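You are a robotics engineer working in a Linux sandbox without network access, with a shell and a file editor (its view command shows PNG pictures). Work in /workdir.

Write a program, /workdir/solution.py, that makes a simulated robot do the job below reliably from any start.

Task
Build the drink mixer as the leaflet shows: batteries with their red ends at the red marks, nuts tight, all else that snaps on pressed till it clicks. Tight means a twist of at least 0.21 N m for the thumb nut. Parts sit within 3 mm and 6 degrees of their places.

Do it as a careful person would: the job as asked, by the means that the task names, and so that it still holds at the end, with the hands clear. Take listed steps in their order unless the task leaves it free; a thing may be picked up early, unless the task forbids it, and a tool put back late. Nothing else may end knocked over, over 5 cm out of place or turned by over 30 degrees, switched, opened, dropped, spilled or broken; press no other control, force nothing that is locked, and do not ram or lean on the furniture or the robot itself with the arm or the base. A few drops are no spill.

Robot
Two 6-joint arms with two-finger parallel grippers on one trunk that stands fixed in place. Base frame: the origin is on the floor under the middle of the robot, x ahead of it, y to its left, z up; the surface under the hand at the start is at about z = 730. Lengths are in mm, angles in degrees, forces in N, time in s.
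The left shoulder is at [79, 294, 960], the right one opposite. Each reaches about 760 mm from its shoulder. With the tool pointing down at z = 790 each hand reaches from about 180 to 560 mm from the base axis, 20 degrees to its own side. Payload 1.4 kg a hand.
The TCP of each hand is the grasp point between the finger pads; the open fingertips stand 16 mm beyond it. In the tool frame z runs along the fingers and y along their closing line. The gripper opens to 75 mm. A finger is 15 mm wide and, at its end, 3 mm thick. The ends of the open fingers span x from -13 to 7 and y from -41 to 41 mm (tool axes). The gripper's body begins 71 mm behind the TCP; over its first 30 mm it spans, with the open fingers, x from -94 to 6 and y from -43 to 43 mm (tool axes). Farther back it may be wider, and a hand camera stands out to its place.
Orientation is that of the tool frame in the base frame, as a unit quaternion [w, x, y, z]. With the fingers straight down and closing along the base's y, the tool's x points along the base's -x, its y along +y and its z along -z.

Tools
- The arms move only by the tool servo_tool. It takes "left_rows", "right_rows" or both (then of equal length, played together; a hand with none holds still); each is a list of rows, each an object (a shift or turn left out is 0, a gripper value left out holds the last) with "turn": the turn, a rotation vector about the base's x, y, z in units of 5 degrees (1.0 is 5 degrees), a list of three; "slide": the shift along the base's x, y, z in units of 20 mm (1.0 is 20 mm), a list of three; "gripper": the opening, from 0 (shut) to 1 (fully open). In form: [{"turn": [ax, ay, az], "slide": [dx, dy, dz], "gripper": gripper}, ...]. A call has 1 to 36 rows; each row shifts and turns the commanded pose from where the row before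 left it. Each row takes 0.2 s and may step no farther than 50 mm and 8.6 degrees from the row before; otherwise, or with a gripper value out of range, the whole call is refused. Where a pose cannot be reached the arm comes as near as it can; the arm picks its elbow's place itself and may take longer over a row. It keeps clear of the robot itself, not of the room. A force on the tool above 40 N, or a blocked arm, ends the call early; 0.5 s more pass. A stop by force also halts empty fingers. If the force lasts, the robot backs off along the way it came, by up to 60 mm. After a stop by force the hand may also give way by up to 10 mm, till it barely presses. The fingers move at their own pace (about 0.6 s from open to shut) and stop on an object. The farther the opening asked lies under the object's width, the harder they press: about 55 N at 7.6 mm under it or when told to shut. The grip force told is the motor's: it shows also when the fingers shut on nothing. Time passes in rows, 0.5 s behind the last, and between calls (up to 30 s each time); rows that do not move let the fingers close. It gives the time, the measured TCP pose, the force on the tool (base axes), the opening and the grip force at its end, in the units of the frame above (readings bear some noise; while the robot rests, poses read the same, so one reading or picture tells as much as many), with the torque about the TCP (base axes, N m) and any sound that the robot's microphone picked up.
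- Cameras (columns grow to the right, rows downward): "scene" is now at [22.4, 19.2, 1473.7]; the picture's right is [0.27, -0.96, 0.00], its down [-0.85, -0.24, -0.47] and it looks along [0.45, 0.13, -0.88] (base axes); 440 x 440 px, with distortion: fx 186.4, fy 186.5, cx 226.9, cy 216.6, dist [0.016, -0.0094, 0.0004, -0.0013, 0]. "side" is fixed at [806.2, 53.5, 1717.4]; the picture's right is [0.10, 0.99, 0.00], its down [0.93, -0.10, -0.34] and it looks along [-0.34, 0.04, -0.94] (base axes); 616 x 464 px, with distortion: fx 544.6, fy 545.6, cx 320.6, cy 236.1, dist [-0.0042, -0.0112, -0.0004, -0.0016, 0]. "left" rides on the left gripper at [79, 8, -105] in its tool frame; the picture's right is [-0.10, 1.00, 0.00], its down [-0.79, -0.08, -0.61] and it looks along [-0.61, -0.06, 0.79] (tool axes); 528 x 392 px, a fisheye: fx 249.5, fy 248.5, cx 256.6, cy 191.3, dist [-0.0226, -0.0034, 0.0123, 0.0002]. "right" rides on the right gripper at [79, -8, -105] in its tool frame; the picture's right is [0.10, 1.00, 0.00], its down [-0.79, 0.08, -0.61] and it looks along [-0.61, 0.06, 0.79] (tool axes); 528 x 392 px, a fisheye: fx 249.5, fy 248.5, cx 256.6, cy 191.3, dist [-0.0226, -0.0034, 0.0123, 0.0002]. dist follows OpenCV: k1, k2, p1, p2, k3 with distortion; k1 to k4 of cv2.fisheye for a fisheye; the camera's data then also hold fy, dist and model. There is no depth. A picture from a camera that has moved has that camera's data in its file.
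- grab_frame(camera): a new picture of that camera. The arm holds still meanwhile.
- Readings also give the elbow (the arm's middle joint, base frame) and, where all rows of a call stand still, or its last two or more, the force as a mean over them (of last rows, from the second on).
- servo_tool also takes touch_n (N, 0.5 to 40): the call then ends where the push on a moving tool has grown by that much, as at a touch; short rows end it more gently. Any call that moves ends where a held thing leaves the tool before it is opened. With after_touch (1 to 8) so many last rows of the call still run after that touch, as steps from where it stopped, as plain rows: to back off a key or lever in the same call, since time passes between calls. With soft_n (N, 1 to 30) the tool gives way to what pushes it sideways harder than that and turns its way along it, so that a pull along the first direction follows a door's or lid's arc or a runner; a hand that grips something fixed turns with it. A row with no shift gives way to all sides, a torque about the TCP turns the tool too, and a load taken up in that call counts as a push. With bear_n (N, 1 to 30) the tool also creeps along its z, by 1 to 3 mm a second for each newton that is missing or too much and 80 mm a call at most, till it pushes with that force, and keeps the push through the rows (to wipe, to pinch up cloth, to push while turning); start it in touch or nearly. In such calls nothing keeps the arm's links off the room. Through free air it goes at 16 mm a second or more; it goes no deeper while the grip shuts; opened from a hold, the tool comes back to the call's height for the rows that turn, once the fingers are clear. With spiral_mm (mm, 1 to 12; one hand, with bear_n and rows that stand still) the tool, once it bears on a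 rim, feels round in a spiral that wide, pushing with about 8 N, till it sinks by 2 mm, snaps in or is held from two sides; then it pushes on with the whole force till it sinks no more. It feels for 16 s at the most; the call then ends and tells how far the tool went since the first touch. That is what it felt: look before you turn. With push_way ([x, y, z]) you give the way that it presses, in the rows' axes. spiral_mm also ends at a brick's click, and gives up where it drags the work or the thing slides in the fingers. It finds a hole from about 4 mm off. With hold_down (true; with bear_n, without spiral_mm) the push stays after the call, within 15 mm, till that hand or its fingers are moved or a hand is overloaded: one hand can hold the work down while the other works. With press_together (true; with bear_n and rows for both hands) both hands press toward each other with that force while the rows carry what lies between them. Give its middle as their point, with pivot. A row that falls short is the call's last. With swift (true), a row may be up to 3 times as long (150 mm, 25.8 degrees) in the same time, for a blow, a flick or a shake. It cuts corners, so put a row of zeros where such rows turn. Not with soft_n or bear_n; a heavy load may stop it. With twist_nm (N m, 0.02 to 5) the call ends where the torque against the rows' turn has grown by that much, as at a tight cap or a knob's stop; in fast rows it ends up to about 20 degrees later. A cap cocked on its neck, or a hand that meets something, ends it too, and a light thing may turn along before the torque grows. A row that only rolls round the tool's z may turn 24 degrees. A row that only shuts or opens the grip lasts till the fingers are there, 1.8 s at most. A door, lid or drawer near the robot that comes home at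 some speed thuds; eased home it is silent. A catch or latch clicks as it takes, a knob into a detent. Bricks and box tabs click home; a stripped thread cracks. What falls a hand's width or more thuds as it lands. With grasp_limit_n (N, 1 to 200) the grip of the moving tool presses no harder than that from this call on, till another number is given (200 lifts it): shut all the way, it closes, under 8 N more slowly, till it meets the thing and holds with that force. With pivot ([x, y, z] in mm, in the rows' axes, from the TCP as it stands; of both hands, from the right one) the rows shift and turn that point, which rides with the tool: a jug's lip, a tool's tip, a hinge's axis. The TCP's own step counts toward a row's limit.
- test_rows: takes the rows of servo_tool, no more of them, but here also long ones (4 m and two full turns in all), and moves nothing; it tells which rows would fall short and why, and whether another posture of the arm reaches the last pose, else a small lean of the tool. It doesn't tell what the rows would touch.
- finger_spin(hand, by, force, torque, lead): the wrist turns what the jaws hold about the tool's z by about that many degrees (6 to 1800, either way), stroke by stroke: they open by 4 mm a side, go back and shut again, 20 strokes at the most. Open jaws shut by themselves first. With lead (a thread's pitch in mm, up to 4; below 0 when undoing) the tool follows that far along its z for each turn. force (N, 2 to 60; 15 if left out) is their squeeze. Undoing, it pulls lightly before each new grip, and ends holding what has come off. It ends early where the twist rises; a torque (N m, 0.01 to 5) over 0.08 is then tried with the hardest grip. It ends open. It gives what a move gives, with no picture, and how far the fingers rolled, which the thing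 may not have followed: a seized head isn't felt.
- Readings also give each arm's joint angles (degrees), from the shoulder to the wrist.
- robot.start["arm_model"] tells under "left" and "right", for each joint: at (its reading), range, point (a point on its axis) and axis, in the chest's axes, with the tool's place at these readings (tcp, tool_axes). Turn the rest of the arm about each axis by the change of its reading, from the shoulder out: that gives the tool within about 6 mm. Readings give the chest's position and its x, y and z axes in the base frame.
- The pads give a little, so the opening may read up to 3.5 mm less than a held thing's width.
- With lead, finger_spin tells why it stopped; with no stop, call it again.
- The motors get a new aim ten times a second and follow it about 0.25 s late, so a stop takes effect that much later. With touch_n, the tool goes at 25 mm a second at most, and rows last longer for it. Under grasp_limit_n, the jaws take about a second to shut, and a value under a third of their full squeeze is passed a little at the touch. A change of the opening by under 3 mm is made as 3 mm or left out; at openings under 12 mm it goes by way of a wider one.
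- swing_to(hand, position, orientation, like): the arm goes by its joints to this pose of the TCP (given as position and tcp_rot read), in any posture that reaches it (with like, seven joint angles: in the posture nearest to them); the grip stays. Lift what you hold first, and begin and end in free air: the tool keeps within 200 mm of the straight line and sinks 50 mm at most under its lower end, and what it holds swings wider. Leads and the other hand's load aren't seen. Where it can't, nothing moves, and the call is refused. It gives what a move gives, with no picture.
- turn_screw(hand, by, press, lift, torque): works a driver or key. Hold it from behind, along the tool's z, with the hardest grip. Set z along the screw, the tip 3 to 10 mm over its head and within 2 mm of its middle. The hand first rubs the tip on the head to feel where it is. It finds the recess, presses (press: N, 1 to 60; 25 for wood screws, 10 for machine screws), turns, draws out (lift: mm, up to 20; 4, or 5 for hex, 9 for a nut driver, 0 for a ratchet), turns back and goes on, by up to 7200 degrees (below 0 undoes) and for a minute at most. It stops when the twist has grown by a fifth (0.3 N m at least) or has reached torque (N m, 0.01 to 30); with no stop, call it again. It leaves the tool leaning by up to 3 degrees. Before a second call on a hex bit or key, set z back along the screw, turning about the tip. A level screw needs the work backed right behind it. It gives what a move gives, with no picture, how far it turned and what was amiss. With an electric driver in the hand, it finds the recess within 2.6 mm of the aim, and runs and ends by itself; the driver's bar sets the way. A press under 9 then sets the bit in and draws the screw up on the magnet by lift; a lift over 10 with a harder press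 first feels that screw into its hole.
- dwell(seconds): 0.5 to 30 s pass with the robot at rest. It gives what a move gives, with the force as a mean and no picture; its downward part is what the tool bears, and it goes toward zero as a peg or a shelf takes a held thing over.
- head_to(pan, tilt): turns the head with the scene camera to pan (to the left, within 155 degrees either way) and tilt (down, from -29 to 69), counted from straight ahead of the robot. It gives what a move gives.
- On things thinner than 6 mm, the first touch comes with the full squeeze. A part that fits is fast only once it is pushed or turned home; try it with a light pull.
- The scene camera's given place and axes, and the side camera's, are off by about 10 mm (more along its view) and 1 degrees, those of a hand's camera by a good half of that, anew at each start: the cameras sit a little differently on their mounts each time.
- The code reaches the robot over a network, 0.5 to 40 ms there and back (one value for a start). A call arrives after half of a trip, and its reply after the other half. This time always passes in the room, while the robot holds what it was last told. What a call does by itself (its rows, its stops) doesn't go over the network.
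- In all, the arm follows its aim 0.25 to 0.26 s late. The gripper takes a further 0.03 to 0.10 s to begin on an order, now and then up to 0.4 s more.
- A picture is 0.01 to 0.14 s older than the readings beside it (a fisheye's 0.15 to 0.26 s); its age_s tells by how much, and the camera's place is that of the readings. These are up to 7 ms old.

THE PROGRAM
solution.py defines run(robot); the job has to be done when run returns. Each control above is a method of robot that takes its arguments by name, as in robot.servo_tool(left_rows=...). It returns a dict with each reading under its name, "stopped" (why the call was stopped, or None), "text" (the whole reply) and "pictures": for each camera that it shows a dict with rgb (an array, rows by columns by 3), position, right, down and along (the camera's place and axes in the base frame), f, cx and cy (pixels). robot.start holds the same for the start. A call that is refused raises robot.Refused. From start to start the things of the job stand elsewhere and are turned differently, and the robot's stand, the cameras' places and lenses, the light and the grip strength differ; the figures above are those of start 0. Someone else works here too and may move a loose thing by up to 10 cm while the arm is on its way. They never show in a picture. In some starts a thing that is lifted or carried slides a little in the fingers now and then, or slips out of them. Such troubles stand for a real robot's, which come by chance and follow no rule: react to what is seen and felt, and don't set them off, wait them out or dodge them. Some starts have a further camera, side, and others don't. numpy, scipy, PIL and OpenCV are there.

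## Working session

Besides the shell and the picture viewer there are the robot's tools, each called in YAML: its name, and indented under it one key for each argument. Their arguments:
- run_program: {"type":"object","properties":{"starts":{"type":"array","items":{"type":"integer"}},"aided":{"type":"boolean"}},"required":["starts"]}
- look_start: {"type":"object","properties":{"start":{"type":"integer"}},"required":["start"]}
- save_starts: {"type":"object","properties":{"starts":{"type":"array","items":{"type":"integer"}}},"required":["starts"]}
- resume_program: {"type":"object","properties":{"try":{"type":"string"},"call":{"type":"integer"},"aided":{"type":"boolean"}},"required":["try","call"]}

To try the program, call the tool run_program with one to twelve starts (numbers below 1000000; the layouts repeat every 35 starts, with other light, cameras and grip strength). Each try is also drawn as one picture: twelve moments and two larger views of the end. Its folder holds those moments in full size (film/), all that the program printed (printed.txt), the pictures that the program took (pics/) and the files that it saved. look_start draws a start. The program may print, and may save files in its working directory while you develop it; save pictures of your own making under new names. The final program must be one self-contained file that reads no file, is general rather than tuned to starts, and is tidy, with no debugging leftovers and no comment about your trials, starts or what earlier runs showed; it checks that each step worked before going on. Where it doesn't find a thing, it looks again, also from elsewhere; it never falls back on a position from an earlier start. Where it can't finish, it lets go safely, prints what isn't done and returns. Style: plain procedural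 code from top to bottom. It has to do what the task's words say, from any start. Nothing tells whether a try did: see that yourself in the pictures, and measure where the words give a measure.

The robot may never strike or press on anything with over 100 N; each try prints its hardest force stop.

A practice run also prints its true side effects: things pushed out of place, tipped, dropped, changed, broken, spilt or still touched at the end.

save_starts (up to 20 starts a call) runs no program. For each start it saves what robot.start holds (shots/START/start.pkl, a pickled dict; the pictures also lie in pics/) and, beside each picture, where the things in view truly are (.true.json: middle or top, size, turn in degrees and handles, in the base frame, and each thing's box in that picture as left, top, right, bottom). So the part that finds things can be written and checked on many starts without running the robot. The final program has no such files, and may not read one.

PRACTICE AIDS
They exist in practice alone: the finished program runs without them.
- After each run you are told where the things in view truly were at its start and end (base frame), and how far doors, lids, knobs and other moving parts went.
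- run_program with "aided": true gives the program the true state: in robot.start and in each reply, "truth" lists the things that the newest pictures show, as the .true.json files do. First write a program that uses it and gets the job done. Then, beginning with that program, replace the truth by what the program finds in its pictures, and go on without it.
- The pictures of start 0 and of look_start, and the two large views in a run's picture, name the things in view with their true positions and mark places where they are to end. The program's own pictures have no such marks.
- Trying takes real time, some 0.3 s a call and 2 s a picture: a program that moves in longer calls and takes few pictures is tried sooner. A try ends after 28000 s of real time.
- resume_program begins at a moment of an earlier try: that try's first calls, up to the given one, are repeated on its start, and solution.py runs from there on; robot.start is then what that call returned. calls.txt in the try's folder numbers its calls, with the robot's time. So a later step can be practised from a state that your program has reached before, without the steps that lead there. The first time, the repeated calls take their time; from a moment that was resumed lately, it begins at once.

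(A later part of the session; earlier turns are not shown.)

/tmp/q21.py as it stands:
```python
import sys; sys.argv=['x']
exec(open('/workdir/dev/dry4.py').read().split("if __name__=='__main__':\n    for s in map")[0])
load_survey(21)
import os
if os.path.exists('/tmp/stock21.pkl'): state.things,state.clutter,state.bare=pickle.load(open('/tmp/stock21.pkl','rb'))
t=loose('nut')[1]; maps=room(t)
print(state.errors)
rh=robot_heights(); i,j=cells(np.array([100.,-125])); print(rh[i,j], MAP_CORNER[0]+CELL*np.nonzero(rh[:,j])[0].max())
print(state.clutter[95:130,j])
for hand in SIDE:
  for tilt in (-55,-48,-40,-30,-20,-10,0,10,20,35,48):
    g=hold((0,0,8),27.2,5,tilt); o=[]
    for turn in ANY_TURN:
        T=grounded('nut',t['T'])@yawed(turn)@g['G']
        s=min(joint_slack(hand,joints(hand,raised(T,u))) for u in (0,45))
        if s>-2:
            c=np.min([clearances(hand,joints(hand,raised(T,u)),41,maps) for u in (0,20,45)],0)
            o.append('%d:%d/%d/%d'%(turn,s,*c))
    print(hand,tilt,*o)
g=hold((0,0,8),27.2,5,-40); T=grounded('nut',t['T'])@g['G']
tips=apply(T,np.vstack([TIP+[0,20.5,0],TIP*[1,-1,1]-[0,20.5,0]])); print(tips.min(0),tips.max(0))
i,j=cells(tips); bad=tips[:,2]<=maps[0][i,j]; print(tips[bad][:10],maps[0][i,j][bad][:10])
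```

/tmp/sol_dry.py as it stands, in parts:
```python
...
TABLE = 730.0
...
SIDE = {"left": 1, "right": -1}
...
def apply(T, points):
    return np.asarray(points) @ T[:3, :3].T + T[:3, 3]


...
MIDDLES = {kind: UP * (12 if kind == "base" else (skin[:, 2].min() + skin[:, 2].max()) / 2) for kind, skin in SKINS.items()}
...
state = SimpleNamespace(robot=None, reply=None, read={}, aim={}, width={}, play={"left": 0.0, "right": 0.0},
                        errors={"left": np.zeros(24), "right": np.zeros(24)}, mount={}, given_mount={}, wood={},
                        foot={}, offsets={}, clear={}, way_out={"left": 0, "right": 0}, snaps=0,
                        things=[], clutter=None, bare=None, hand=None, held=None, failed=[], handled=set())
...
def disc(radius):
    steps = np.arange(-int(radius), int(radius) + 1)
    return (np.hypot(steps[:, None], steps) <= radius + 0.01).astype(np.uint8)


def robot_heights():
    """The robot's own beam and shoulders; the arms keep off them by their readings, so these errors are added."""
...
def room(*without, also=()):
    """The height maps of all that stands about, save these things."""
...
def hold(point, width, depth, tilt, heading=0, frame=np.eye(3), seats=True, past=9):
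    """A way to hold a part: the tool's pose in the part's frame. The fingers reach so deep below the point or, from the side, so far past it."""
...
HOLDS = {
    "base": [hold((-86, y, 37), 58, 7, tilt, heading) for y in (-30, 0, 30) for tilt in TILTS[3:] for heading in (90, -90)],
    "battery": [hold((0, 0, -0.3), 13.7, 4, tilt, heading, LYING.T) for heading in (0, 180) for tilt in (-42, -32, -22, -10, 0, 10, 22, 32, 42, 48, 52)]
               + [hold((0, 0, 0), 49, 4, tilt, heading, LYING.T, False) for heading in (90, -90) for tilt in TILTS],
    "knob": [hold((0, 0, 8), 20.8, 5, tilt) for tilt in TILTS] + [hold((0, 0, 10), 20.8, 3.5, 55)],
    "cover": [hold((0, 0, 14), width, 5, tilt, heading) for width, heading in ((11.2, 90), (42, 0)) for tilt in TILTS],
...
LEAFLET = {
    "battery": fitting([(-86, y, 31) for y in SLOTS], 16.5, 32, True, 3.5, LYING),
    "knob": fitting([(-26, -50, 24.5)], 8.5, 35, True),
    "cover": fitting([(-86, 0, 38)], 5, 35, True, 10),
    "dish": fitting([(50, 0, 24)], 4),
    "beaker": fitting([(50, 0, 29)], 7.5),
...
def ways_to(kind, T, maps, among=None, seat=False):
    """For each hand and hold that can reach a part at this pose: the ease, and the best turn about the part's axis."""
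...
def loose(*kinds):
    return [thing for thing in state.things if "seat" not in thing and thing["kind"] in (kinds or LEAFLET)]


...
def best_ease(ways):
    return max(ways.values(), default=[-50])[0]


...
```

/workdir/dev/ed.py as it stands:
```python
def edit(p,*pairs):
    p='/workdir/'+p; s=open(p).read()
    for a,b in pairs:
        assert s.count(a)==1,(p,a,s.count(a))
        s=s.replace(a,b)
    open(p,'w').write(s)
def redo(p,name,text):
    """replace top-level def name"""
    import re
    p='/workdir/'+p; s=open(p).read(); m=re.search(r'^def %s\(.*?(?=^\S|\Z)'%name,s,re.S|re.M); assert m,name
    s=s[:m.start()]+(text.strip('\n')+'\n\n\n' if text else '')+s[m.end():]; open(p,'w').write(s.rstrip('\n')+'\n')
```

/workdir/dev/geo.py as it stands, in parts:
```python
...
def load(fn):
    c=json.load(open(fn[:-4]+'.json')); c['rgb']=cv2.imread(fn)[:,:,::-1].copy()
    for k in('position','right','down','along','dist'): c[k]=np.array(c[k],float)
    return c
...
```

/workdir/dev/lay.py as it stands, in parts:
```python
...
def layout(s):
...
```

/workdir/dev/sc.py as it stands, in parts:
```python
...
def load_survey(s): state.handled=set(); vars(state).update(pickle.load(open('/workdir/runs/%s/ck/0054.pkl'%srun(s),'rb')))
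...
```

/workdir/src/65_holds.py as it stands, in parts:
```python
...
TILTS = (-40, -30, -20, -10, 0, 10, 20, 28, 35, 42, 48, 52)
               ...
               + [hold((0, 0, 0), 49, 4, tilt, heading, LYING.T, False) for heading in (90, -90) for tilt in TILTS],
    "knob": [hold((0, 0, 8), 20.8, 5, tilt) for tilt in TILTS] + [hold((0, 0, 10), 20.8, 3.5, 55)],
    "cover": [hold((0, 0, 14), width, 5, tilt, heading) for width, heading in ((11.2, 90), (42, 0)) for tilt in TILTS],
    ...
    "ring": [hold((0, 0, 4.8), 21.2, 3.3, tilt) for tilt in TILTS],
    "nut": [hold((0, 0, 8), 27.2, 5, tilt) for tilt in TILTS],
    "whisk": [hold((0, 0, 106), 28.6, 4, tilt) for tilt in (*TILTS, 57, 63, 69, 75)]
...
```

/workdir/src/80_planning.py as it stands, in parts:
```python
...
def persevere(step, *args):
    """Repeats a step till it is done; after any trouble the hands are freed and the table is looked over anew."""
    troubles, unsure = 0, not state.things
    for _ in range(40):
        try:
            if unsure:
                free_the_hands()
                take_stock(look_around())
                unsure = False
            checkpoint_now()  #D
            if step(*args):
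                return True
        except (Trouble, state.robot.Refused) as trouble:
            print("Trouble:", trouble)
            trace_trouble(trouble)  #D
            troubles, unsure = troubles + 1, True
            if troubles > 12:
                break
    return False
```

```bash
cd /workdir && mv /tmp/stock21.old /tmp/stock21.pkl; sed -i 's/^t=loose(.nut.)\[1\]; maps=room(t)/state.clutter[(state.clutter<TABLE+25)\&(cv2.dilate(robot_heights(),disc(12))>0)]=TABLE\nt=loose("nut")[1]; maps=room(t)/; s/(-55,-48,-40,-30,-20,-10,0,10,20,35,48)/(-44,-40,-35,-30,-25)/' /tmp/q21.py; python3 /tmp/q21.py | grep -E "^right|^left" | cut -c1-120; sed -n 60,141p src/20_shapes.py
```

```text
left -44 15:19/-1/-4 30:35/-1/-4 45:14/-1/-4 165:7/4/-4 180:28/4/-4 195:23/4/-4 210:-1/-1/-4
left -40 15:20/-1/4 30:35/-1/-1 45:15/-1/-1 165:8/-1/-1 180:28/0/-1 195:24/-1/-1 210:1/-1/-1
left -35 0:2/-1/0 15:23/-1/2 30:33/-1/-1 45:15/-1/-1 165:8/-1/-1 180:27/-1/-1 195:26/-1/-1 210:6/-1/-1
left -30 0:8/-1/-1 15:25/-1/-1 30:32/-1/-1 45:14/-1/-1 165:7/-1/-1 180:25/-1/-1 195:28/-1/-1 210:11/-1/-1
left -25 0:13/0/-1 15:27/-1/-1 30:30/-1/-1 45:13/-1/-1 165:7/-1/-1 180:24/-1/-1 195:30/-1/-1 210:16/-1/-1 225:-1/-1/-1
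right -44 0:26/-1/-4 15:20/-1/-4 30:17/-1/-4 45:15/-1/-4 60:14/-1/-4 75:16/-1/-4 90:19/-1/-4 105:24/-1/-4 120:31/-1/-4 1
right -40 0:28/-1/7 15:23/-1/4 30:19/-1/-1 45:17/-1/-1 60:17/-1/-1 75:18/-1/-1 90:21/-1/-1 105:26/-1/-1 120:33/-1/-1 135
right -35 0:32/-1/0 15:27/-1/2 30:23/-1/-1 45:21/-1/-1 60:21/-1/-1 75:23/-1/-1 90:26/-1/-1 105:30/-1/-1 120:36/-1/-1 135
right -30 0:36/-1/-1 15:31/-1/-1 30:28/-1/-1 45:26/-1/-1 60:26/-1/-1 75:27/-1/-1 90:30/-1/-1 105:34/-1/-1 120:40/-1/-1 1
right -25 0:40/0/-1 15:36/-1/-1 30:33/-1/-1 45:31/-1/-1 60:31/-1/-1 75:32/-1/-1 90:35/-1/-1 105:38/-1/-1 120:43/-1/-1 13
        first, last = np.sort((np.array([[piece["low"] - grown], [piece["high"] + grown]]) - p[:, 2]) / way[:, 2], 0).clip(0, 1)
        slope = (piece["top"] - piece["radius"]) / (piece["high"] - piece["low"])
        radius, rate = piece["radius"] + grown + slope * (p[:, 2] - piece["low"]), slope * way[:, 2]
        nearest = (radius * rate - (p[:, :2] * way[:, :2]).sum(1)) / np.maximum((way[:, :2] ** 2).sum(1) - rate ** 2, 1e-6)
        shares = np.array([first, last, nearest.clip(first, last)])
        off = norm(p[:, :2] + shares[..., None] * way[:, :2])
        hidden |= (first < last) & (off < radius + rate * shares).any(0) & (off.max(0) > piece["bore"] - grown)
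    return hidden


def finger_tips(hand, width):
    """The ends of both fingers as a hand's camera sees them; one is thicker, mirrored between the hands."""
    tips = []
    for side, front, thick in ((SIDE[hand], 4, 6.2), (-SIDE[hand], 7, 4.2)):
        tips.append(hull([(x, side * (width / 2 + outer * (thick - 0.18 * z)), z) for z, back in ((15.5, -6.5), (-10, -26.5))
                          for outer in (0, 1) for x in (back, front if outer else 6)]))
    return tips


def finger(side, width):
    sections = ((16, -7, 3.3), (0, -19, 5.5), (-22, -38, 11), (-58, -86, 25.5), (-71, -92, 25.5))
    return [hull([(x, side * (width / 2 + y), z) for z, back, thick in pair for x in (back, 7) for y in (0, thick)])
            for pair in zip(sections, sections[1:])]


PALM = [block((-94, 8), (-44, 44), (-101, -60)), drum(-200, -101, 31, at=(-44, 0))]
CAMERA = [hull(apply(pose([84, 0, -113], rot([0, -38, 0])), block((-13, 13), (-21, 21), (-14, 14))["corners"])),
          block((-15, 80), (-14, 14), (-125, -111))]
WRIST_MOTOR = [drum(30, 89, 33)]


def gripper(width):
    return finger(1, width) + finger(-1, width) + PALM


SLOTS = (42, 14, -14, -42)
PLATE = [block((-129.8, 129.8), (-71.6, 71.6), (3, 24))]
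WALLS = [block(xs, ys, (24, 42)) for xs, ys in (((-115, -112.3), (-58, 58)), ((-59.7, -57), (-58, 58)),
                                                ((-115, -57), (-58, -55.3)), ((-115, -57), (55.3, 58)))]
MARKS = [block((-74, -62), (y - 6, y + 6), (24, 24.2)) for y in SLOTS]
POSTS = [drum(24, 170, 3.8, at=(x, 0)) for x in (-4, 104)]
TRAY_RIBS = [block((x - 1.5, x + 1.5), (-21, 21), (4, 8)) for x in (-57, -39, -25, -7, 7, 25, 39, 57)]
SHAPES = {
    "base": PLATE + WALLS + MARKS + POSTS + [drum(24, 32.7, 2.9, at=(-26, -50)), drum(24, 28, 34.5, bore=32.7, at=(50, 0))],
    "tray": [block((-63, 63), (-30, 30), (0, 4.5))],
    "peg": [drum(0, 75, 4)],
    "battery": [drum(-24.8, 12.3, 6.85), drum(12.3, 22.9, 6.85), drum(22.9, 25, 2.6)],
    "knob": [drum(0, 11, 10.4), drum(11, 16.6, 10.4, 8.6)],
    "cover": [block((-32.2, 32.2), (-61, 61), (0, 6.8)), block((-5.6, 5.6), (-21.2, 21.2), (6.8, 19.3))],
    "dish": [drum(0.8, 11.5, 30.3, bore=27.5)],
    "beaker": [drum(1, 90, 25.3, 29.3), drum(89.9, 90, 27.7)],
    "sleeve": [drum(0.5, 113, 8.7, bore=4.3)],
    "bridge": [block((-67.7, 67.7), (-21.8, 21.8), (0, 12.3)), drum(12.2, 12.3, 12.5),
               drum(12.2, 12.3, 4.6, at=(-54, 0)), drum(12.2, 12.3, 4.6, at=(54, 0))],
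    "ring": [drum(0.3, 8.3, 10.7, bore=4.4)],
    "nut": [drum(0.8, 13.5, 13.6, bore=4)],
    "whisk": [drum(1, 6.5, 10.5), drum(6.5, 90.7, 2), drum(90.7, 100.2, 11.4), drum(100.2, 110.6, 14.9)],
    "motor": [drum(0, 40.2, 19.8)],
    "cap": [drum(0, 28, 24.2), drum(28, 36.2, 24.2, 21)],
}


def surface(shape, spacing):
    """Points all over a shape's skin."""
    points = []
    for piece in shape:
        if "planes" in piece:
            for a, b, c in piece["corners"][ConvexHull(piece["corners"]).simplices]:
                count = math.ceil(max(norm(b - a), norm(c - a), norm(c - b)) / spacing)
                i, j = np.triu_indices(count + 1)
                points.append(a + (np.outer(i, b - a) + np.outer(count - j, c - a)) / count)
            continue
        outline = np.array([(0, piece["low"]), (piece["radius"], piece["low"]), (piece["top"], piece["high"]), (0, piece["high"])])
        for start, end in zip(outline, outline[1:]):
            for radius, z in np.linspace(start, end, math.ceil(norm(end - start) / spacing) + 1):
                points.append(circle(radius, z, math.ceil(6.3 * radius / spacing) + 1) + piece["at"])
    points = np.vstack(points)
    return points[np.unique(np.round(points / (0.7 * spacing)), axis=0, return_index=True)[1]]


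SKINS = {kind: surface(shape + TRAY_RIBS * (kind == "tray"), 1.5) for kind, shape in SHAPES.items()}
MIDDLES = {kind: UP * (12 if kind == "base" else (skin[:, 2].min() + skin[:, 2].max()) / 2) for kind, skin in SKINS.items()}
```

```bash
cd /workdir && cat > /tmp/q2.py <<'E'
import sys; sys.argv=['x']
exec(open('/workdir/dev/dry4.py').read().split("if __name__=='__main__':\n    for s in map")[0])
for s in range(35):
    near=[t for t in layout(s) if t['kind'] in LEAFLET and apply(t['T'],MIDDLES[t['kind']])[0]<225]
    if not near: continue
    load_survey(s)
    if os.path.exists('/tmp/stock%d.pkl'%s): state.things,state.clutter,state.bare=pickle.load(open('/tmp/stock%d.pkl'%s,'rb'))
    state.clutter[(state.clutter<TABLE+25)&(cv2.dilate(robot_heights(),disc(12))>0)]=TABLE
    for t in loose():
        if t['T'][0,3]<225:
            k=t['kind']; w=ways_to(k,t['T'],room(t)); o=''
            if k in('nut','ring','knob'):
                g=HOLDS[k][0]; z={'nut':8,'ring':4.8,'knob':8}[k]; d={'ring':3.3}.get(k,5); n=len(HOLDS[k])
                HOLDS[k]+=[hold((dx,0,z),g['width'],d,tl) for dx,tl in((7,-38),(4,-32),(8,-40),(6,-35))]
                o=['%d'%best_ease(ways_to(k,t['T'],room(t),[(h,m) for h in SIDE])) for m in range(n,n+4)]; del HOLDS[k][n:]
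            print(s,k,t['T'][:2,3],'%d'%best_ease(w),o)
E
python3 /tmp/q2.py
```

```text
2 battery [212.4  38. ] 36 
3 whisk [ 180.8 -228.4] 27 
21 nut [ 184.3 -125.5] -50 ['28', '-50', '23', '26']
33 cover [204.3 402.5] 39 
34 battery [193.8 -14.9] 26 
```

```bash
cd /workdir && cat src/50_survey.py src/40_fit.py src/30_calibrate.py; cat mk.sh
```

```text
# ---------------------------------------------------------------- the survey

# The left hand's poses, high over the table, as x, y, z, heading, tilt and roll; the right hand mirrors them.
SURVEY = [(250, 330, 950, 5, -8, 0), (330, 470, 960, 15, 12, -25), (450, 420, 965, 15, 22, 35), (470, 270, 960, 0, 28, -5),
          (400, 230, 940, -10, 0, -60), (300, 200, 940, -15, -5, 60), (480, 130, 965, -20, 26, 30), (440, 10, 960, -35, 20, -35),
          (330, 0, 945, -45, 8, 20), (240, 90, 945, -40, -12, -30), (330, 150, 990, -20, 15, 5), (400, 330, 935, 5, 5, 75)]
PARK = (230, 430, 980, 30, 0, 0)


def mirrored(hand, x, y, z, heading, tilt, roll):
    s = SIDE[hand]
    return pose([x, y * s, z], pointing(heading * s, tilt, roll * s))


def survey_pictures(hand):
    views = []
    for place in SURVEY:
        follow(hand, [mirrored(hand, *place)] * 2)
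        views.append(raw_picture(hand))
    follow(hand, [mirrored(hand, *PARK)])
    mounts = np.array([inv(view["read"]) @ view["T"] for view in views])
    state.given_mount[hand] = pose(mounts[:, :3, 3].mean(0), Rotation.from_matrix(mounts[:, :3, :3]).mean().as_matrix())
    table = np.stack(np.meshgrid(np.arange(200, 560, 10.0), np.arange(-350, 350, 10.0), [TABLE]), -1).reshape(-1, 3)
    backdrop = np.percentile([view["rgb"] for view in views], 75, axis=0).astype(np.float32)
    clear = backdrop.mean(2) > 0.6 * np.median(backdrop[:140, 150:380])
    seen = [sample(view["rgb"], pixels)[sample(clear.astype(np.float32), pixels) > 0.99] for view in views for pixels in [project(view, table)]]
    state.clear[hand], state.wood[hand] = clear, np.median(np.vstack(seen), 0).astype(np.float32)
    for view in views:
        view.update(mount=state.given_mount[hand], read=view["T"] @ inv(state.given_mount[hand]), clear=clear)
        develop(view, [])
    return views, develop(dict(views[0], rgb=backdrop), [])


def survey():
    """Pictures of the whole table, from which the arms' errors and the fingers' places are worked out."""
    for hand in SIDE:
        jaws(hand, 75)
        follow(hand, [mirrored(hand, *PARK)])
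    taken = {hand: survey_pictures(hand) for hand in SIDE}
    views = taken["left"][0] + taken["right"][0]
    errors = calibrate(views)
    for hand, (own, backdrop) in taken.items():
        backdrop["T"] = step_pose(errors[hand][18:]) @ state.given_mount[hand]
        fingers, _ = fit(finger_tips(hand, 75), pose(), [backdrop], [3, 3, 3, 0.5, 0.5, 1.5], spans=(8, 6, 4, 3, 2, 1.5, 1.5))
        state.errors[hand] = np.r_[errors[hand][:18], fingers[:3, 3], rotvec(fingers)]
        state.mount[hand] = inv(fingers) @ backdrop["T"]
        state.foot[hand] = foot_pose(hand, errors[hand])
        state.offsets[hand] = joint_errors(hand, np.array([0, 60, 70, 30, 90, 0]), errors[hand], 0)
        for view in own:
            view["hands"] = [(gripper(75), view["T"] @ inv(state.mount[hand]))]
    return views
# ---------------------------------------------------------------- fitting shapes to pictures

SPANS = (4, 3, 2, 1.5, 1.5)


def shown_edges(shape, T, view, others):
    """The shape's edge points, with their directions, that lie open to this picture."""
    eye = view["T"][:3, 3]
    own_eye = apply(inv(T), eye)
    found = edges(shape, own_eye)
    found = found[~hides(shape, found[:, :3], own_eye, -0.25)]
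    points, ways = apply(T, found[:, :3]), found[:, 3:] @ T[:3, :3].T
    keep = sample(view["field"], project(view, points)) > 0.99
    for other, place in others:
        if keep.any():
            keep[keep] = ~hides(other, apply(inv(place), points[keep]), apply(inv(place), eye), 1.0)
    return points[keep], ways[keep]


def edge_pixels(view, points, ways):
    """Each edge point's pixel, the edge's direction and normal there, and the pixel's move per mm along each axis."""
    at = project(view, points)
    slopes = (project(view, points[:, None] + 0.1 * np.eye(3)) - at[:, None]) / 0.1
    along = unit(np.einsum("nk,nkj->nj", ways, slopes))
    return at, along, along[:, ::-1] * [1, -1], slopes


def contrast(change):
    """How strong a change of colour is; a mere change of brightness, as at a shadow, counts less."""
    return norm(change - 0.4 * change.mean(-1, keepdims=True))


def slide_onto(shape, T, views, radius, others=()):
    """The level shift, within the radius, at which the shape's edges meet the most contrast."""
    steps = np.arange(-radius, radius + 0.1, 1.0)
    shifts = np.stack(np.meshgrid(steps, steps, [0], indexing="ij"), -1).reshape(-1, 3)
    merit = np.zeros(len(shifts))
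    for view in views:
        points, ways = shown_edges(shape, T, view, [*others, *view["hands"]])
        if len(points):
            every = len(points) // 80 + 1
            at, _, across, slopes = edge_pixels(view, points[::every], ways[::every])
            pixels, across = at[:, None] + shifts @ slopes, across[:, None] * 0.8
            strength = contrast(sample(view["colour"], pixels + across) - sample(view["colour"], pixels - across))
            merit += (strength / (strength + 0.12)).sum(0)
    return shifted(T, shifts[merit.argmax()])


def seek_edges(view, points, ways, span):
    """How many pixels off each edge point the picture has its edge, how clear that is, and the pixels per mm of shift."""
    at, along, across, slopes = edge_pixels(view, points, ways)
    steps = np.arange(-span - 1, span + 1.1, 0.5)
    pixels = at[:, None] + steps[:, None] * across[:, None]
    profile = sum(sample(view["colour"], pixels + aside * along[:, None]) for aside in (-1, 0, 1)) / 3
    change = contrast(profile[:, 2:] - profile[:, :-2])
    before, middle, after = change[:, :-2], change[:, 1:-1], change[:, 2:]
    merit = ((middle >= before) & (middle > after)) * np.minimum(middle, 0.1 + 0.3 * middle) * np.exp(-(steps[2:-2] / span) ** 2)
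    best = np.arange(len(at)), merit.argmax(1)
    offset = steps[2:-2][best[1]] + 0.25 * (after - before)[best] / np.maximum((2 * middle - before - after)[best], 1e-6)
    strength = np.maximum(middle[best] * (merit[best] > 0) - 0.015, 0)
    return offset.clip(-span, span), strength / (strength + 0.04), np.einsum("nj,nkj->nk", across, slopes)


def fit(shape, T, views, spread, others=(), frame=None, spans=SPANS):
    """Moves a shape, within a spread given in the frame's axes, onto the pictures' edges.
    Gives its pose and how well its edges are borne out, from 0 to 1."""
    frame = T if frame is None else frame
    moved, placed, match = np.zeros(6), T, 0.0
    for span in spans:
        rows = []
        for view in views:
            points, ways = shown_edges(shape, placed, view, [*others, *view["hands"]])
            if len(points):
                offset, clarity, slopes = seek_edges(view, points, ways, span)
                slopes = slopes @ frame[:3, :3]
                rows.append(np.c_[slopes, np.radians(np.cross(apply(inv(frame), points), slopes)), offset, clarity])
        if sum(map(len, rows)) < 8:
            return T, 0.0
        rows = np.vstack(rows)
        J, offset, clarity, step = rows[:, :6], rows[:, 6], rows[:, 7], np.zeros(6)
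        for scale in (span, span / 2, span / 3, span / 4):
            weight = clarity / (1 + ((offset - J @ step) / scale) ** 2)
            step = np.linalg.solve((J.T * weight) @ J + np.diag(np.power(spread, -2.0)), J.T @ (weight * offset) - moved / np.square(spread))
        moved = moved + step
        placed = frame @ step_pose(moved) @ inv(frame) @ T
        match = np.mean(clarity * np.exp(-((offset - J @ step) / 0.8) ** 2))
    return placed, match
# ---------------------------------------------------------------- calibration
# The readings are some degrees off. Each arm's errors are 24 numbers: where its foot stands, its
# joints' offsets, their give under the arm's weight, and how the camera sits on the gripper.

ERROR_SPREAD = np.array([4, 4, 4, 1, 1, 1] + [2] * 6 + [.03, .01, .03, .1, .3, .001] + [6, 6, 6, 2, 2, 2])
USUAL_GIVE = np.array([-0.1, 0.04, 0.03, 0.5, 1.2, 0])
JITTER = np.array([.4, .4, .4, .06, .06, .06])
LINK_MASS = np.array([1.5, 1.0, 0.45, 0.4, 0.7])


def joint_errors(hand, q, errors, play):
    tool, places, axes = forward(hand, q)
    centres = np.array([places[1:3].mean(0), places[2:4].mean(0), places[3], places[4], apply(tool, [-40, 0, -90])])
    arms = centres - places[:, None]
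    borne = np.arange(1, 6) >= np.arange(6)[:, None]
    torques = ((axes[:, None, 1] * arms[..., 0] - axes[:, None, 0] * arms[..., 1]) * LINK_MASS * borne).sum(1) * 0.00981
    torques[0] = play
    return errors[6:12] + (USUAL_GIVE + errors[12:18]) * torques


def foot_pose(hand, errors):
    foot = pose([60, 300 * SIDE[hand], 960])
    return foot @ step_pose(errors[:6]) @ inv(foot)


def true_flange(hand, read, errors, play):
    """Where the gripper truly is when the readings give this pose."""
    q = inverse(hand, read)
    return foot_pose(hand, errors) @ forward(hand, q + joint_errors(hand, q, errors, play))[0] @ step_pose(errors[18:])


def read_flange(hand, true, errors, play):
    """The reading at which the gripper truly has this pose."""
    q = inverse(hand, inv(foot_pose(hand, errors)) @ true @ inv(step_pose(errors[18:])))
    first = q - joint_errors(hand, q, errors, play)
    return forward(hand, q - joint_errors(hand, first, errors, play))[0]


def matched_rays(views):
    """Pairs of pictures and the rays, in each camera's axes, to the features that both show."""
    sift = cv2.SIFT_create(1000, contrastThreshold=0.015, enable_precise_upscale=True)
    found = []
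    for view in views:
        grey = cv2.cvtColor(view["rgb"], cv2.COLOR_RGB2GRAY)
        spots, marks = sift.detectAndCompute(grey, cv2.erode(view["clear"].astype(np.uint8), np.ones((9, 9))))
        found.append((lens_rays(view, [spot.pt for spot in spots]), np.sqrt(marks / marks.sum(1, keepdims=True))))
    pairs = []
    for i, (rays_i, marks_i) in enumerate(found):
        for j, (rays_j, marks_j) in enumerate(found[:i]):
            unlike = 1 - marks_i @ marks_j.T
            best, back = unlike.argmin(1), unlike.argmin(0)
            rows = np.arange(len(best))
            least = unlike[rows, best]
            unlike[rows, best] = 1
            keep = rows[(back[best] == rows) & (least < 0.5 * unlike.min(1)) & (least < 0.08)]
            pairs += [np.r_[i, j, rays_i[k], rays_j[best[k]]] for k in keep]
    return np.array(pairs)


def fit_arms(views, pairs, unknowns, scales, anchors=None):
    """Fits both arms' errors, and a small jitter for each picture, so that matched rays meet."""
    count = len(views)
    i, j = pairs[:, :2].astype(int).T
    spread = np.r_[ERROR_SPREAD, ERROR_SPREAD, np.tile(JITTER, count)]
    columns = np.c_[6 * i[:, None] + np.arange(6), 6 * j[:, None] + np.arange(6)]
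    for scale in scales:
        chain = np.c_[np.zeros((6 * count, 48)), np.eye(6 * count)]
        for n, view in enumerate(views):
            first = 0 if view["hand"] == "left" else 24
            errors, jitter = unknowns[first:first + 24], unknowns[48 + 6 * n:54 + 6 * n]
            T = true_flange(view["hand"], view["read"], errors, view["play"]) @ view["mount"]
            view["T"] = pose(T[:3, 3] + jitter[:3], rot(jitter[3:]) @ T[:3, :3])
            for k in range(24):
                nudged = true_flange(view["hand"], view["read"], errors + 0.01 * (np.arange(24) == k), view["play"]) @ view["mount"]
                chain[6 * n:6 * n + 6, first + k] = np.concatenate(gap(T, nudged)) / 0.01
        poses = np.array([view["T"] for view in views])
        a = np.einsum("nij,nj->ni", poses[i, :3, :3], pairs[:, 2:5])
        b = np.einsum("nij,nj->ni", poses[j, :3, :3], pairs[:, 5:8])
        line, across = poses[j, :3, 3] - poses[i, :3, 3], np.cross(a, b)
        size = np.hypot(norm(np.cross(line, a)), norm(np.cross(line, b))) / 250
        miss = (line * across).sum(1) / size
        weight = 1 / (1 + (miss / scale) ** 2) / (3 * scale) ** 2
        pull = (miss / size)[:, None] / 250 ** 2
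        shift = across - pull * (np.cross(a, np.cross(line, a)) + np.cross(b, np.cross(line, b)))
        turn_a = np.cross(a, np.cross(b, line)) + pull * (a * line).sum(1)[:, None] * np.cross(a, line)
        turn_b = np.cross(b, np.cross(line, a)) + pull * (b * line).sum(1)[:, None] * np.cross(b, line)
        slopes = np.c_[-shift, np.radians(turn_a), shift, np.radians(turn_b)]
        J = sparse.csr_matrix(((slopes / size[:, None]).ravel(), (np.repeat(np.arange(len(a)), 12), columns.ravel())),
                              (len(a), 6 * count))
        H, g = (J.T @ sparse.diags(weight) @ J).toarray(), J.T @ (weight * miss)
        if anchors is not None:
            mean = np.tile(np.diag([0, 0, 10, 100, 100, 0]), count) / count
            H += mean.T @ mean
            g += mean.T @ mean @ np.ravel([gap(A, T) for A, T in zip(anchors, poses)])
        unknowns = unknowns - np.linalg.solve(chain.T @ H @ chain + np.diag(spread ** -2.0), chain.T @ g + unknowns / spread ** 2)
    return unknowns


def plane_pixels(view, x, y, z):
    """Where a picture shows each point of a level grid, worked out on a grid four times coarser."""
    xs, ys = x.reshape(-1, 4).mean(1), y.reshape(-1, 4).mean(1)
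    points = np.stack(np.broadcast_arrays(xs[:, None], ys, z), -1)
    return cv2.resize(project(view, points).astype(np.float32), (len(y), len(x)))


def levelling(views, span):
    """The motion that lays the table top, found by its grain, level at its height."""
    x, y, heights = 150 + 1.5 * np.arange(384), -480 + 1.5 * np.arange(640), np.linspace(-span, span, 13)
    grains = []
    for view in views:
        wood = cv2.erode((view["clear"] & is_wood(view)).astype(np.uint8), np.ones((9, 9))).astype(np.float32)
        grey = np.log(view["rgb"].mean(2, dtype=np.float32) + 5)
        grain = cv2.GaussianBlur(grey, (0, 0), 0.8) - cv2.GaussianBlur(grey, (0, 0), 2.5)
        grains.append(np.clip(grain, -0.015, 0.015) * wood)
    agreement = []
    for height in heights:
        laid = np.array([cv2.remap(grain, plane_pixels(view, x, y, TABLE + height), None, cv2.INTER_LINEAR)
                         for view, grain in zip(views, grains)])
        agreement.append((laid.sum(0) ** 2 - (laid ** 2).sum(0)).reshape(6, 64, 10, 64).sum((1, 3)))
    agreement = np.array(agreement).reshape(len(heights), -1)
    tiles = np.arange(agreement.shape[1])
    peak = agreement.argmax(0).clip(1, len(heights) - 2)
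    below, at, above = (agreement[peak + k, tiles] for k in (-1, 0, 1))
    sharp = np.maximum(2 * at - below - above, 1e-6) * (agreement.argmax(0) == peak)
    seen = heights[peak] + (heights[1] - heights[0]) * (above - below) / (2 * sharp + 1e-6) * (sharp > 0)
    xs, ys = np.meshgrid(x.reshape(6, -1).mean(1), y.reshape(10, -1).mean(1), indexing="ij")
    A = np.c_[np.ones(xs.size), xs.ravel() - 400, ys.ravel()]
    plane = np.zeros(3)
    for scale in (10, 5, 2, 1, 0.7, 0.7):
        weight = np.sqrt(sharp / (1 + ((A @ plane - seen) / scale) ** 2))
        plane = np.linalg.lstsq(A * weight[:, None], seen * weight, rcond=None)[0]
    return pose([400, 0, TABLE], rot(np.degrees([-plane[2], plane[1], 0]))) @ pose([-400, 0, -TABLE - plane[0]])


def calibrate(views):
    """Sets each picture's true pose. Gives the arms' errors."""
    pairs = matched_rays(views)
    unknowns = fit_arms(views, pairs, np.zeros(48 + 6 * len(views)), (20, 10, 5, 2, 1, 0.5, 0.4, 0.4))
    for span in (15, 6):
        level = levelling(views, span)
        unknowns = fit_arms(views, pairs, unknowns, (0.4, 0.4, 0.4), [level @ view["T"] for view in views])
    return {"left": unknowns[:24], "right": unknowns[24:48]}


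#!/bin/bash
# usage: mk.sh final | mk.sh 'python line for DEV settings' [more dev files] -> solution.py
cd /workdir
if [ "$1" = final ]; then for f in src/*.py; do grep -v '#D$' $f; echo; echo; done | python3 -c "import sys,re; print(re.sub(r'\n{4,}','\n\n\n',sys.stdin.read()).rstrip())" > solution.py
else (for f in src/*.py dev/hooks.py "${@:2}"; do cat $f; echo; echo; done; echo "$1") > solution.py; fi
python3 -m py_compile solution.py
```

```bash
cd /workdir && cat > /tmp/e.py <<'E'
exec(open('dev/ed.py').read())
edit('src/65_holds.py',
('''"nut": [hold((0, 0, 8), 27.2, 5, tilt) for tilt in TILTS],''','''"nut": [hold((0, 0, 8), 27.2, 5, tilt) for tilt in TILTS] + [hold((7, 0, 8), 27.2, 5, -38, seats=False)],'''),
('''+ [hold((0, 0, 10), 20.8, 3.5, 55)],''','''+ [hold((0, 0, 10), 20.8, 3.5, 55), hold((7, 0, 8), 20.8, 5, -38, seats=False)],'''))
edit('src/80_planning.py',
('''        except (Trouble, state.robot.Refused) as trouble:
            print("Trouble:", trouble)
            trace_trouble''','''        except (Trouble, ValueError, state.robot.Refused) as trouble:
            print("Trouble:", trouble)
            trace_trouble'''))
E
python3 /tmp/e.py && cat dev/hooks.py && ./mk.sh "DEV.most=9"
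```

```text
import pickle, os, time, glob, traceback
np.set_printoptions(precision=1,suppress=True,linewidth=220)
DEV=SimpleNamespace(out=None,log=None,shots=[],resume={},stop=None,probe=(),t0=time.time(),troubles=0,most=3)
class Stop(BaseException): pass
class Rec:
    def __init__(s,robot,n=0): s.r=robot; s.start=robot.start; s.Refused=robot.Refused; s.n=n
    def __getattr__(s,n):
        def f(**k):
            r=getattr(s.r,n)(**k); s.n+=1
            x=' | '.join(l for l in r['text'].split('\n') if l.startswith(('heard','stopped')) or 'out of reach' in l)
            if x: trace('   !',x[:170])
            if n=='servo_tool':
                if DEV.log is None: DEV.log=open('servo.txt','w',buffering=1)
                for h in SIDE:
                    rows=k.get(h+'_rows')
                    if rows: print(s.n,h[0],len(rows),20*np.sum([x.get('slide',[0,0,0]) for x in rows],0),5*np.sum([x.get('turn',[0,0,0]) for x in rows],0),'->',np.array(r[h+'_position']),np.array(r[h+'_joint angles']),np.array(r[h+'_wrist_force']),r[h+'_gripper_width'],'%.1f'%r['t'],file=DEV.log)
            if r.get('truth'): DEV.truth=r['truth']
            return r
        return f
def trace(*a):
    if DEV.out is None: DEV.out=open('trace.txt','w',buffering=1)
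    print(getattr(state.robot,'n',0),*a,file=DEV.out)
def part_at(hand,seat):
    T=inv(the_base()['T'])@tool(hand)@inv(state.held['G']); s,t=gap(seat,T)
    return '%s %s F%s'%(s,t,np.array(state.reply[hand+'_wrist_force']))
def slim(v): return {k:x for k,x in v.items() if k not in('colour','field','depth',*PAINTS)}
def flush_shots():
    for s in DEV.shots:
        os.makedirs('looks',exist_ok=True); pickle.dump((s[0],s[1],[dict(t) for t in state.things]),open('looks/%04d.pkl'%s[0],'wb'))
    DEV.shots=[]
_look=look
def look(hand):
    flush_shots(); v=_look(hand); DEV.shots.append((state.robot.n,slim(v))); return v
_take_stock=take_stock
def take_stock(views):
    flush_shots(); os.makedirs('ck',exist_ok=True); pickle.dump([slim(v) for v in views],open('ck/views%04d.pkl'%state.robot.n,'wb')); _take_stock(views)
def checkpoint_now():
    flush_shots(); d={k:v for k,v in vars(state).items() if k!='robot'}; d['reply']=dict(d['reply'],pictures={})
    os.makedirs('ck',exist_ok=True); pickle.dump(d,open('ck/%04d.pkl'%state.robot.n,'wb')); trace('CK %ds cpu %ds'%(time.time()-DEV.t0,time.process_time()))
    if DEV.stop and DEV.stop(): raise Stop
def trace_trouble(t):
    flush_shots(); trace('TROUBLE',t,'@',*[f.name for f in traceback.extract_tb(t.__traceback__)[1:]]); DEV.troubles+=1
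    if DEV.troubles>DEV.most: raise Stop
def rel_truth(*names):
    r=state.robot.grab_frame(camera='side' if 'side' in state.robot.start['pictures'] else 'scene'); tr=r.get('truth')
    if not tr: return
    tr=tr['things'] if isinstance(tr,dict) else tr
    b=[t for t in tr if t['name']=='mixer base'][0]; B=yawed(b['yaw'],[*b['centre'][:2],730])
    trace('  truth',[(t['name'],apply(inv(B),t['centre']).round(1).tolist(),t['tilt']) for t in tr if any(n in t['name'] for n in names) and norm(np.array(t['centre'][:2])-b['centre'][:2])<135])
def resume(robot,fn):
    vars(state).update(pickle.load(open(fn,'rb'))); state.robot=Rec(robot,int(os.path.basename(fn)[:4])); note(robot.start); state.aim=dict(state.read)
def run(robot):
    try:
        if DEV.resume: resume(robot,DEV.resume)
        else: begin(Rec(robot))
        build()
    except Stop: print('stopped for a look')
    finally: flush_shots(); trace('END %ds cpu %ds'%(time.time()-DEV.t0,time.process_time()))
```

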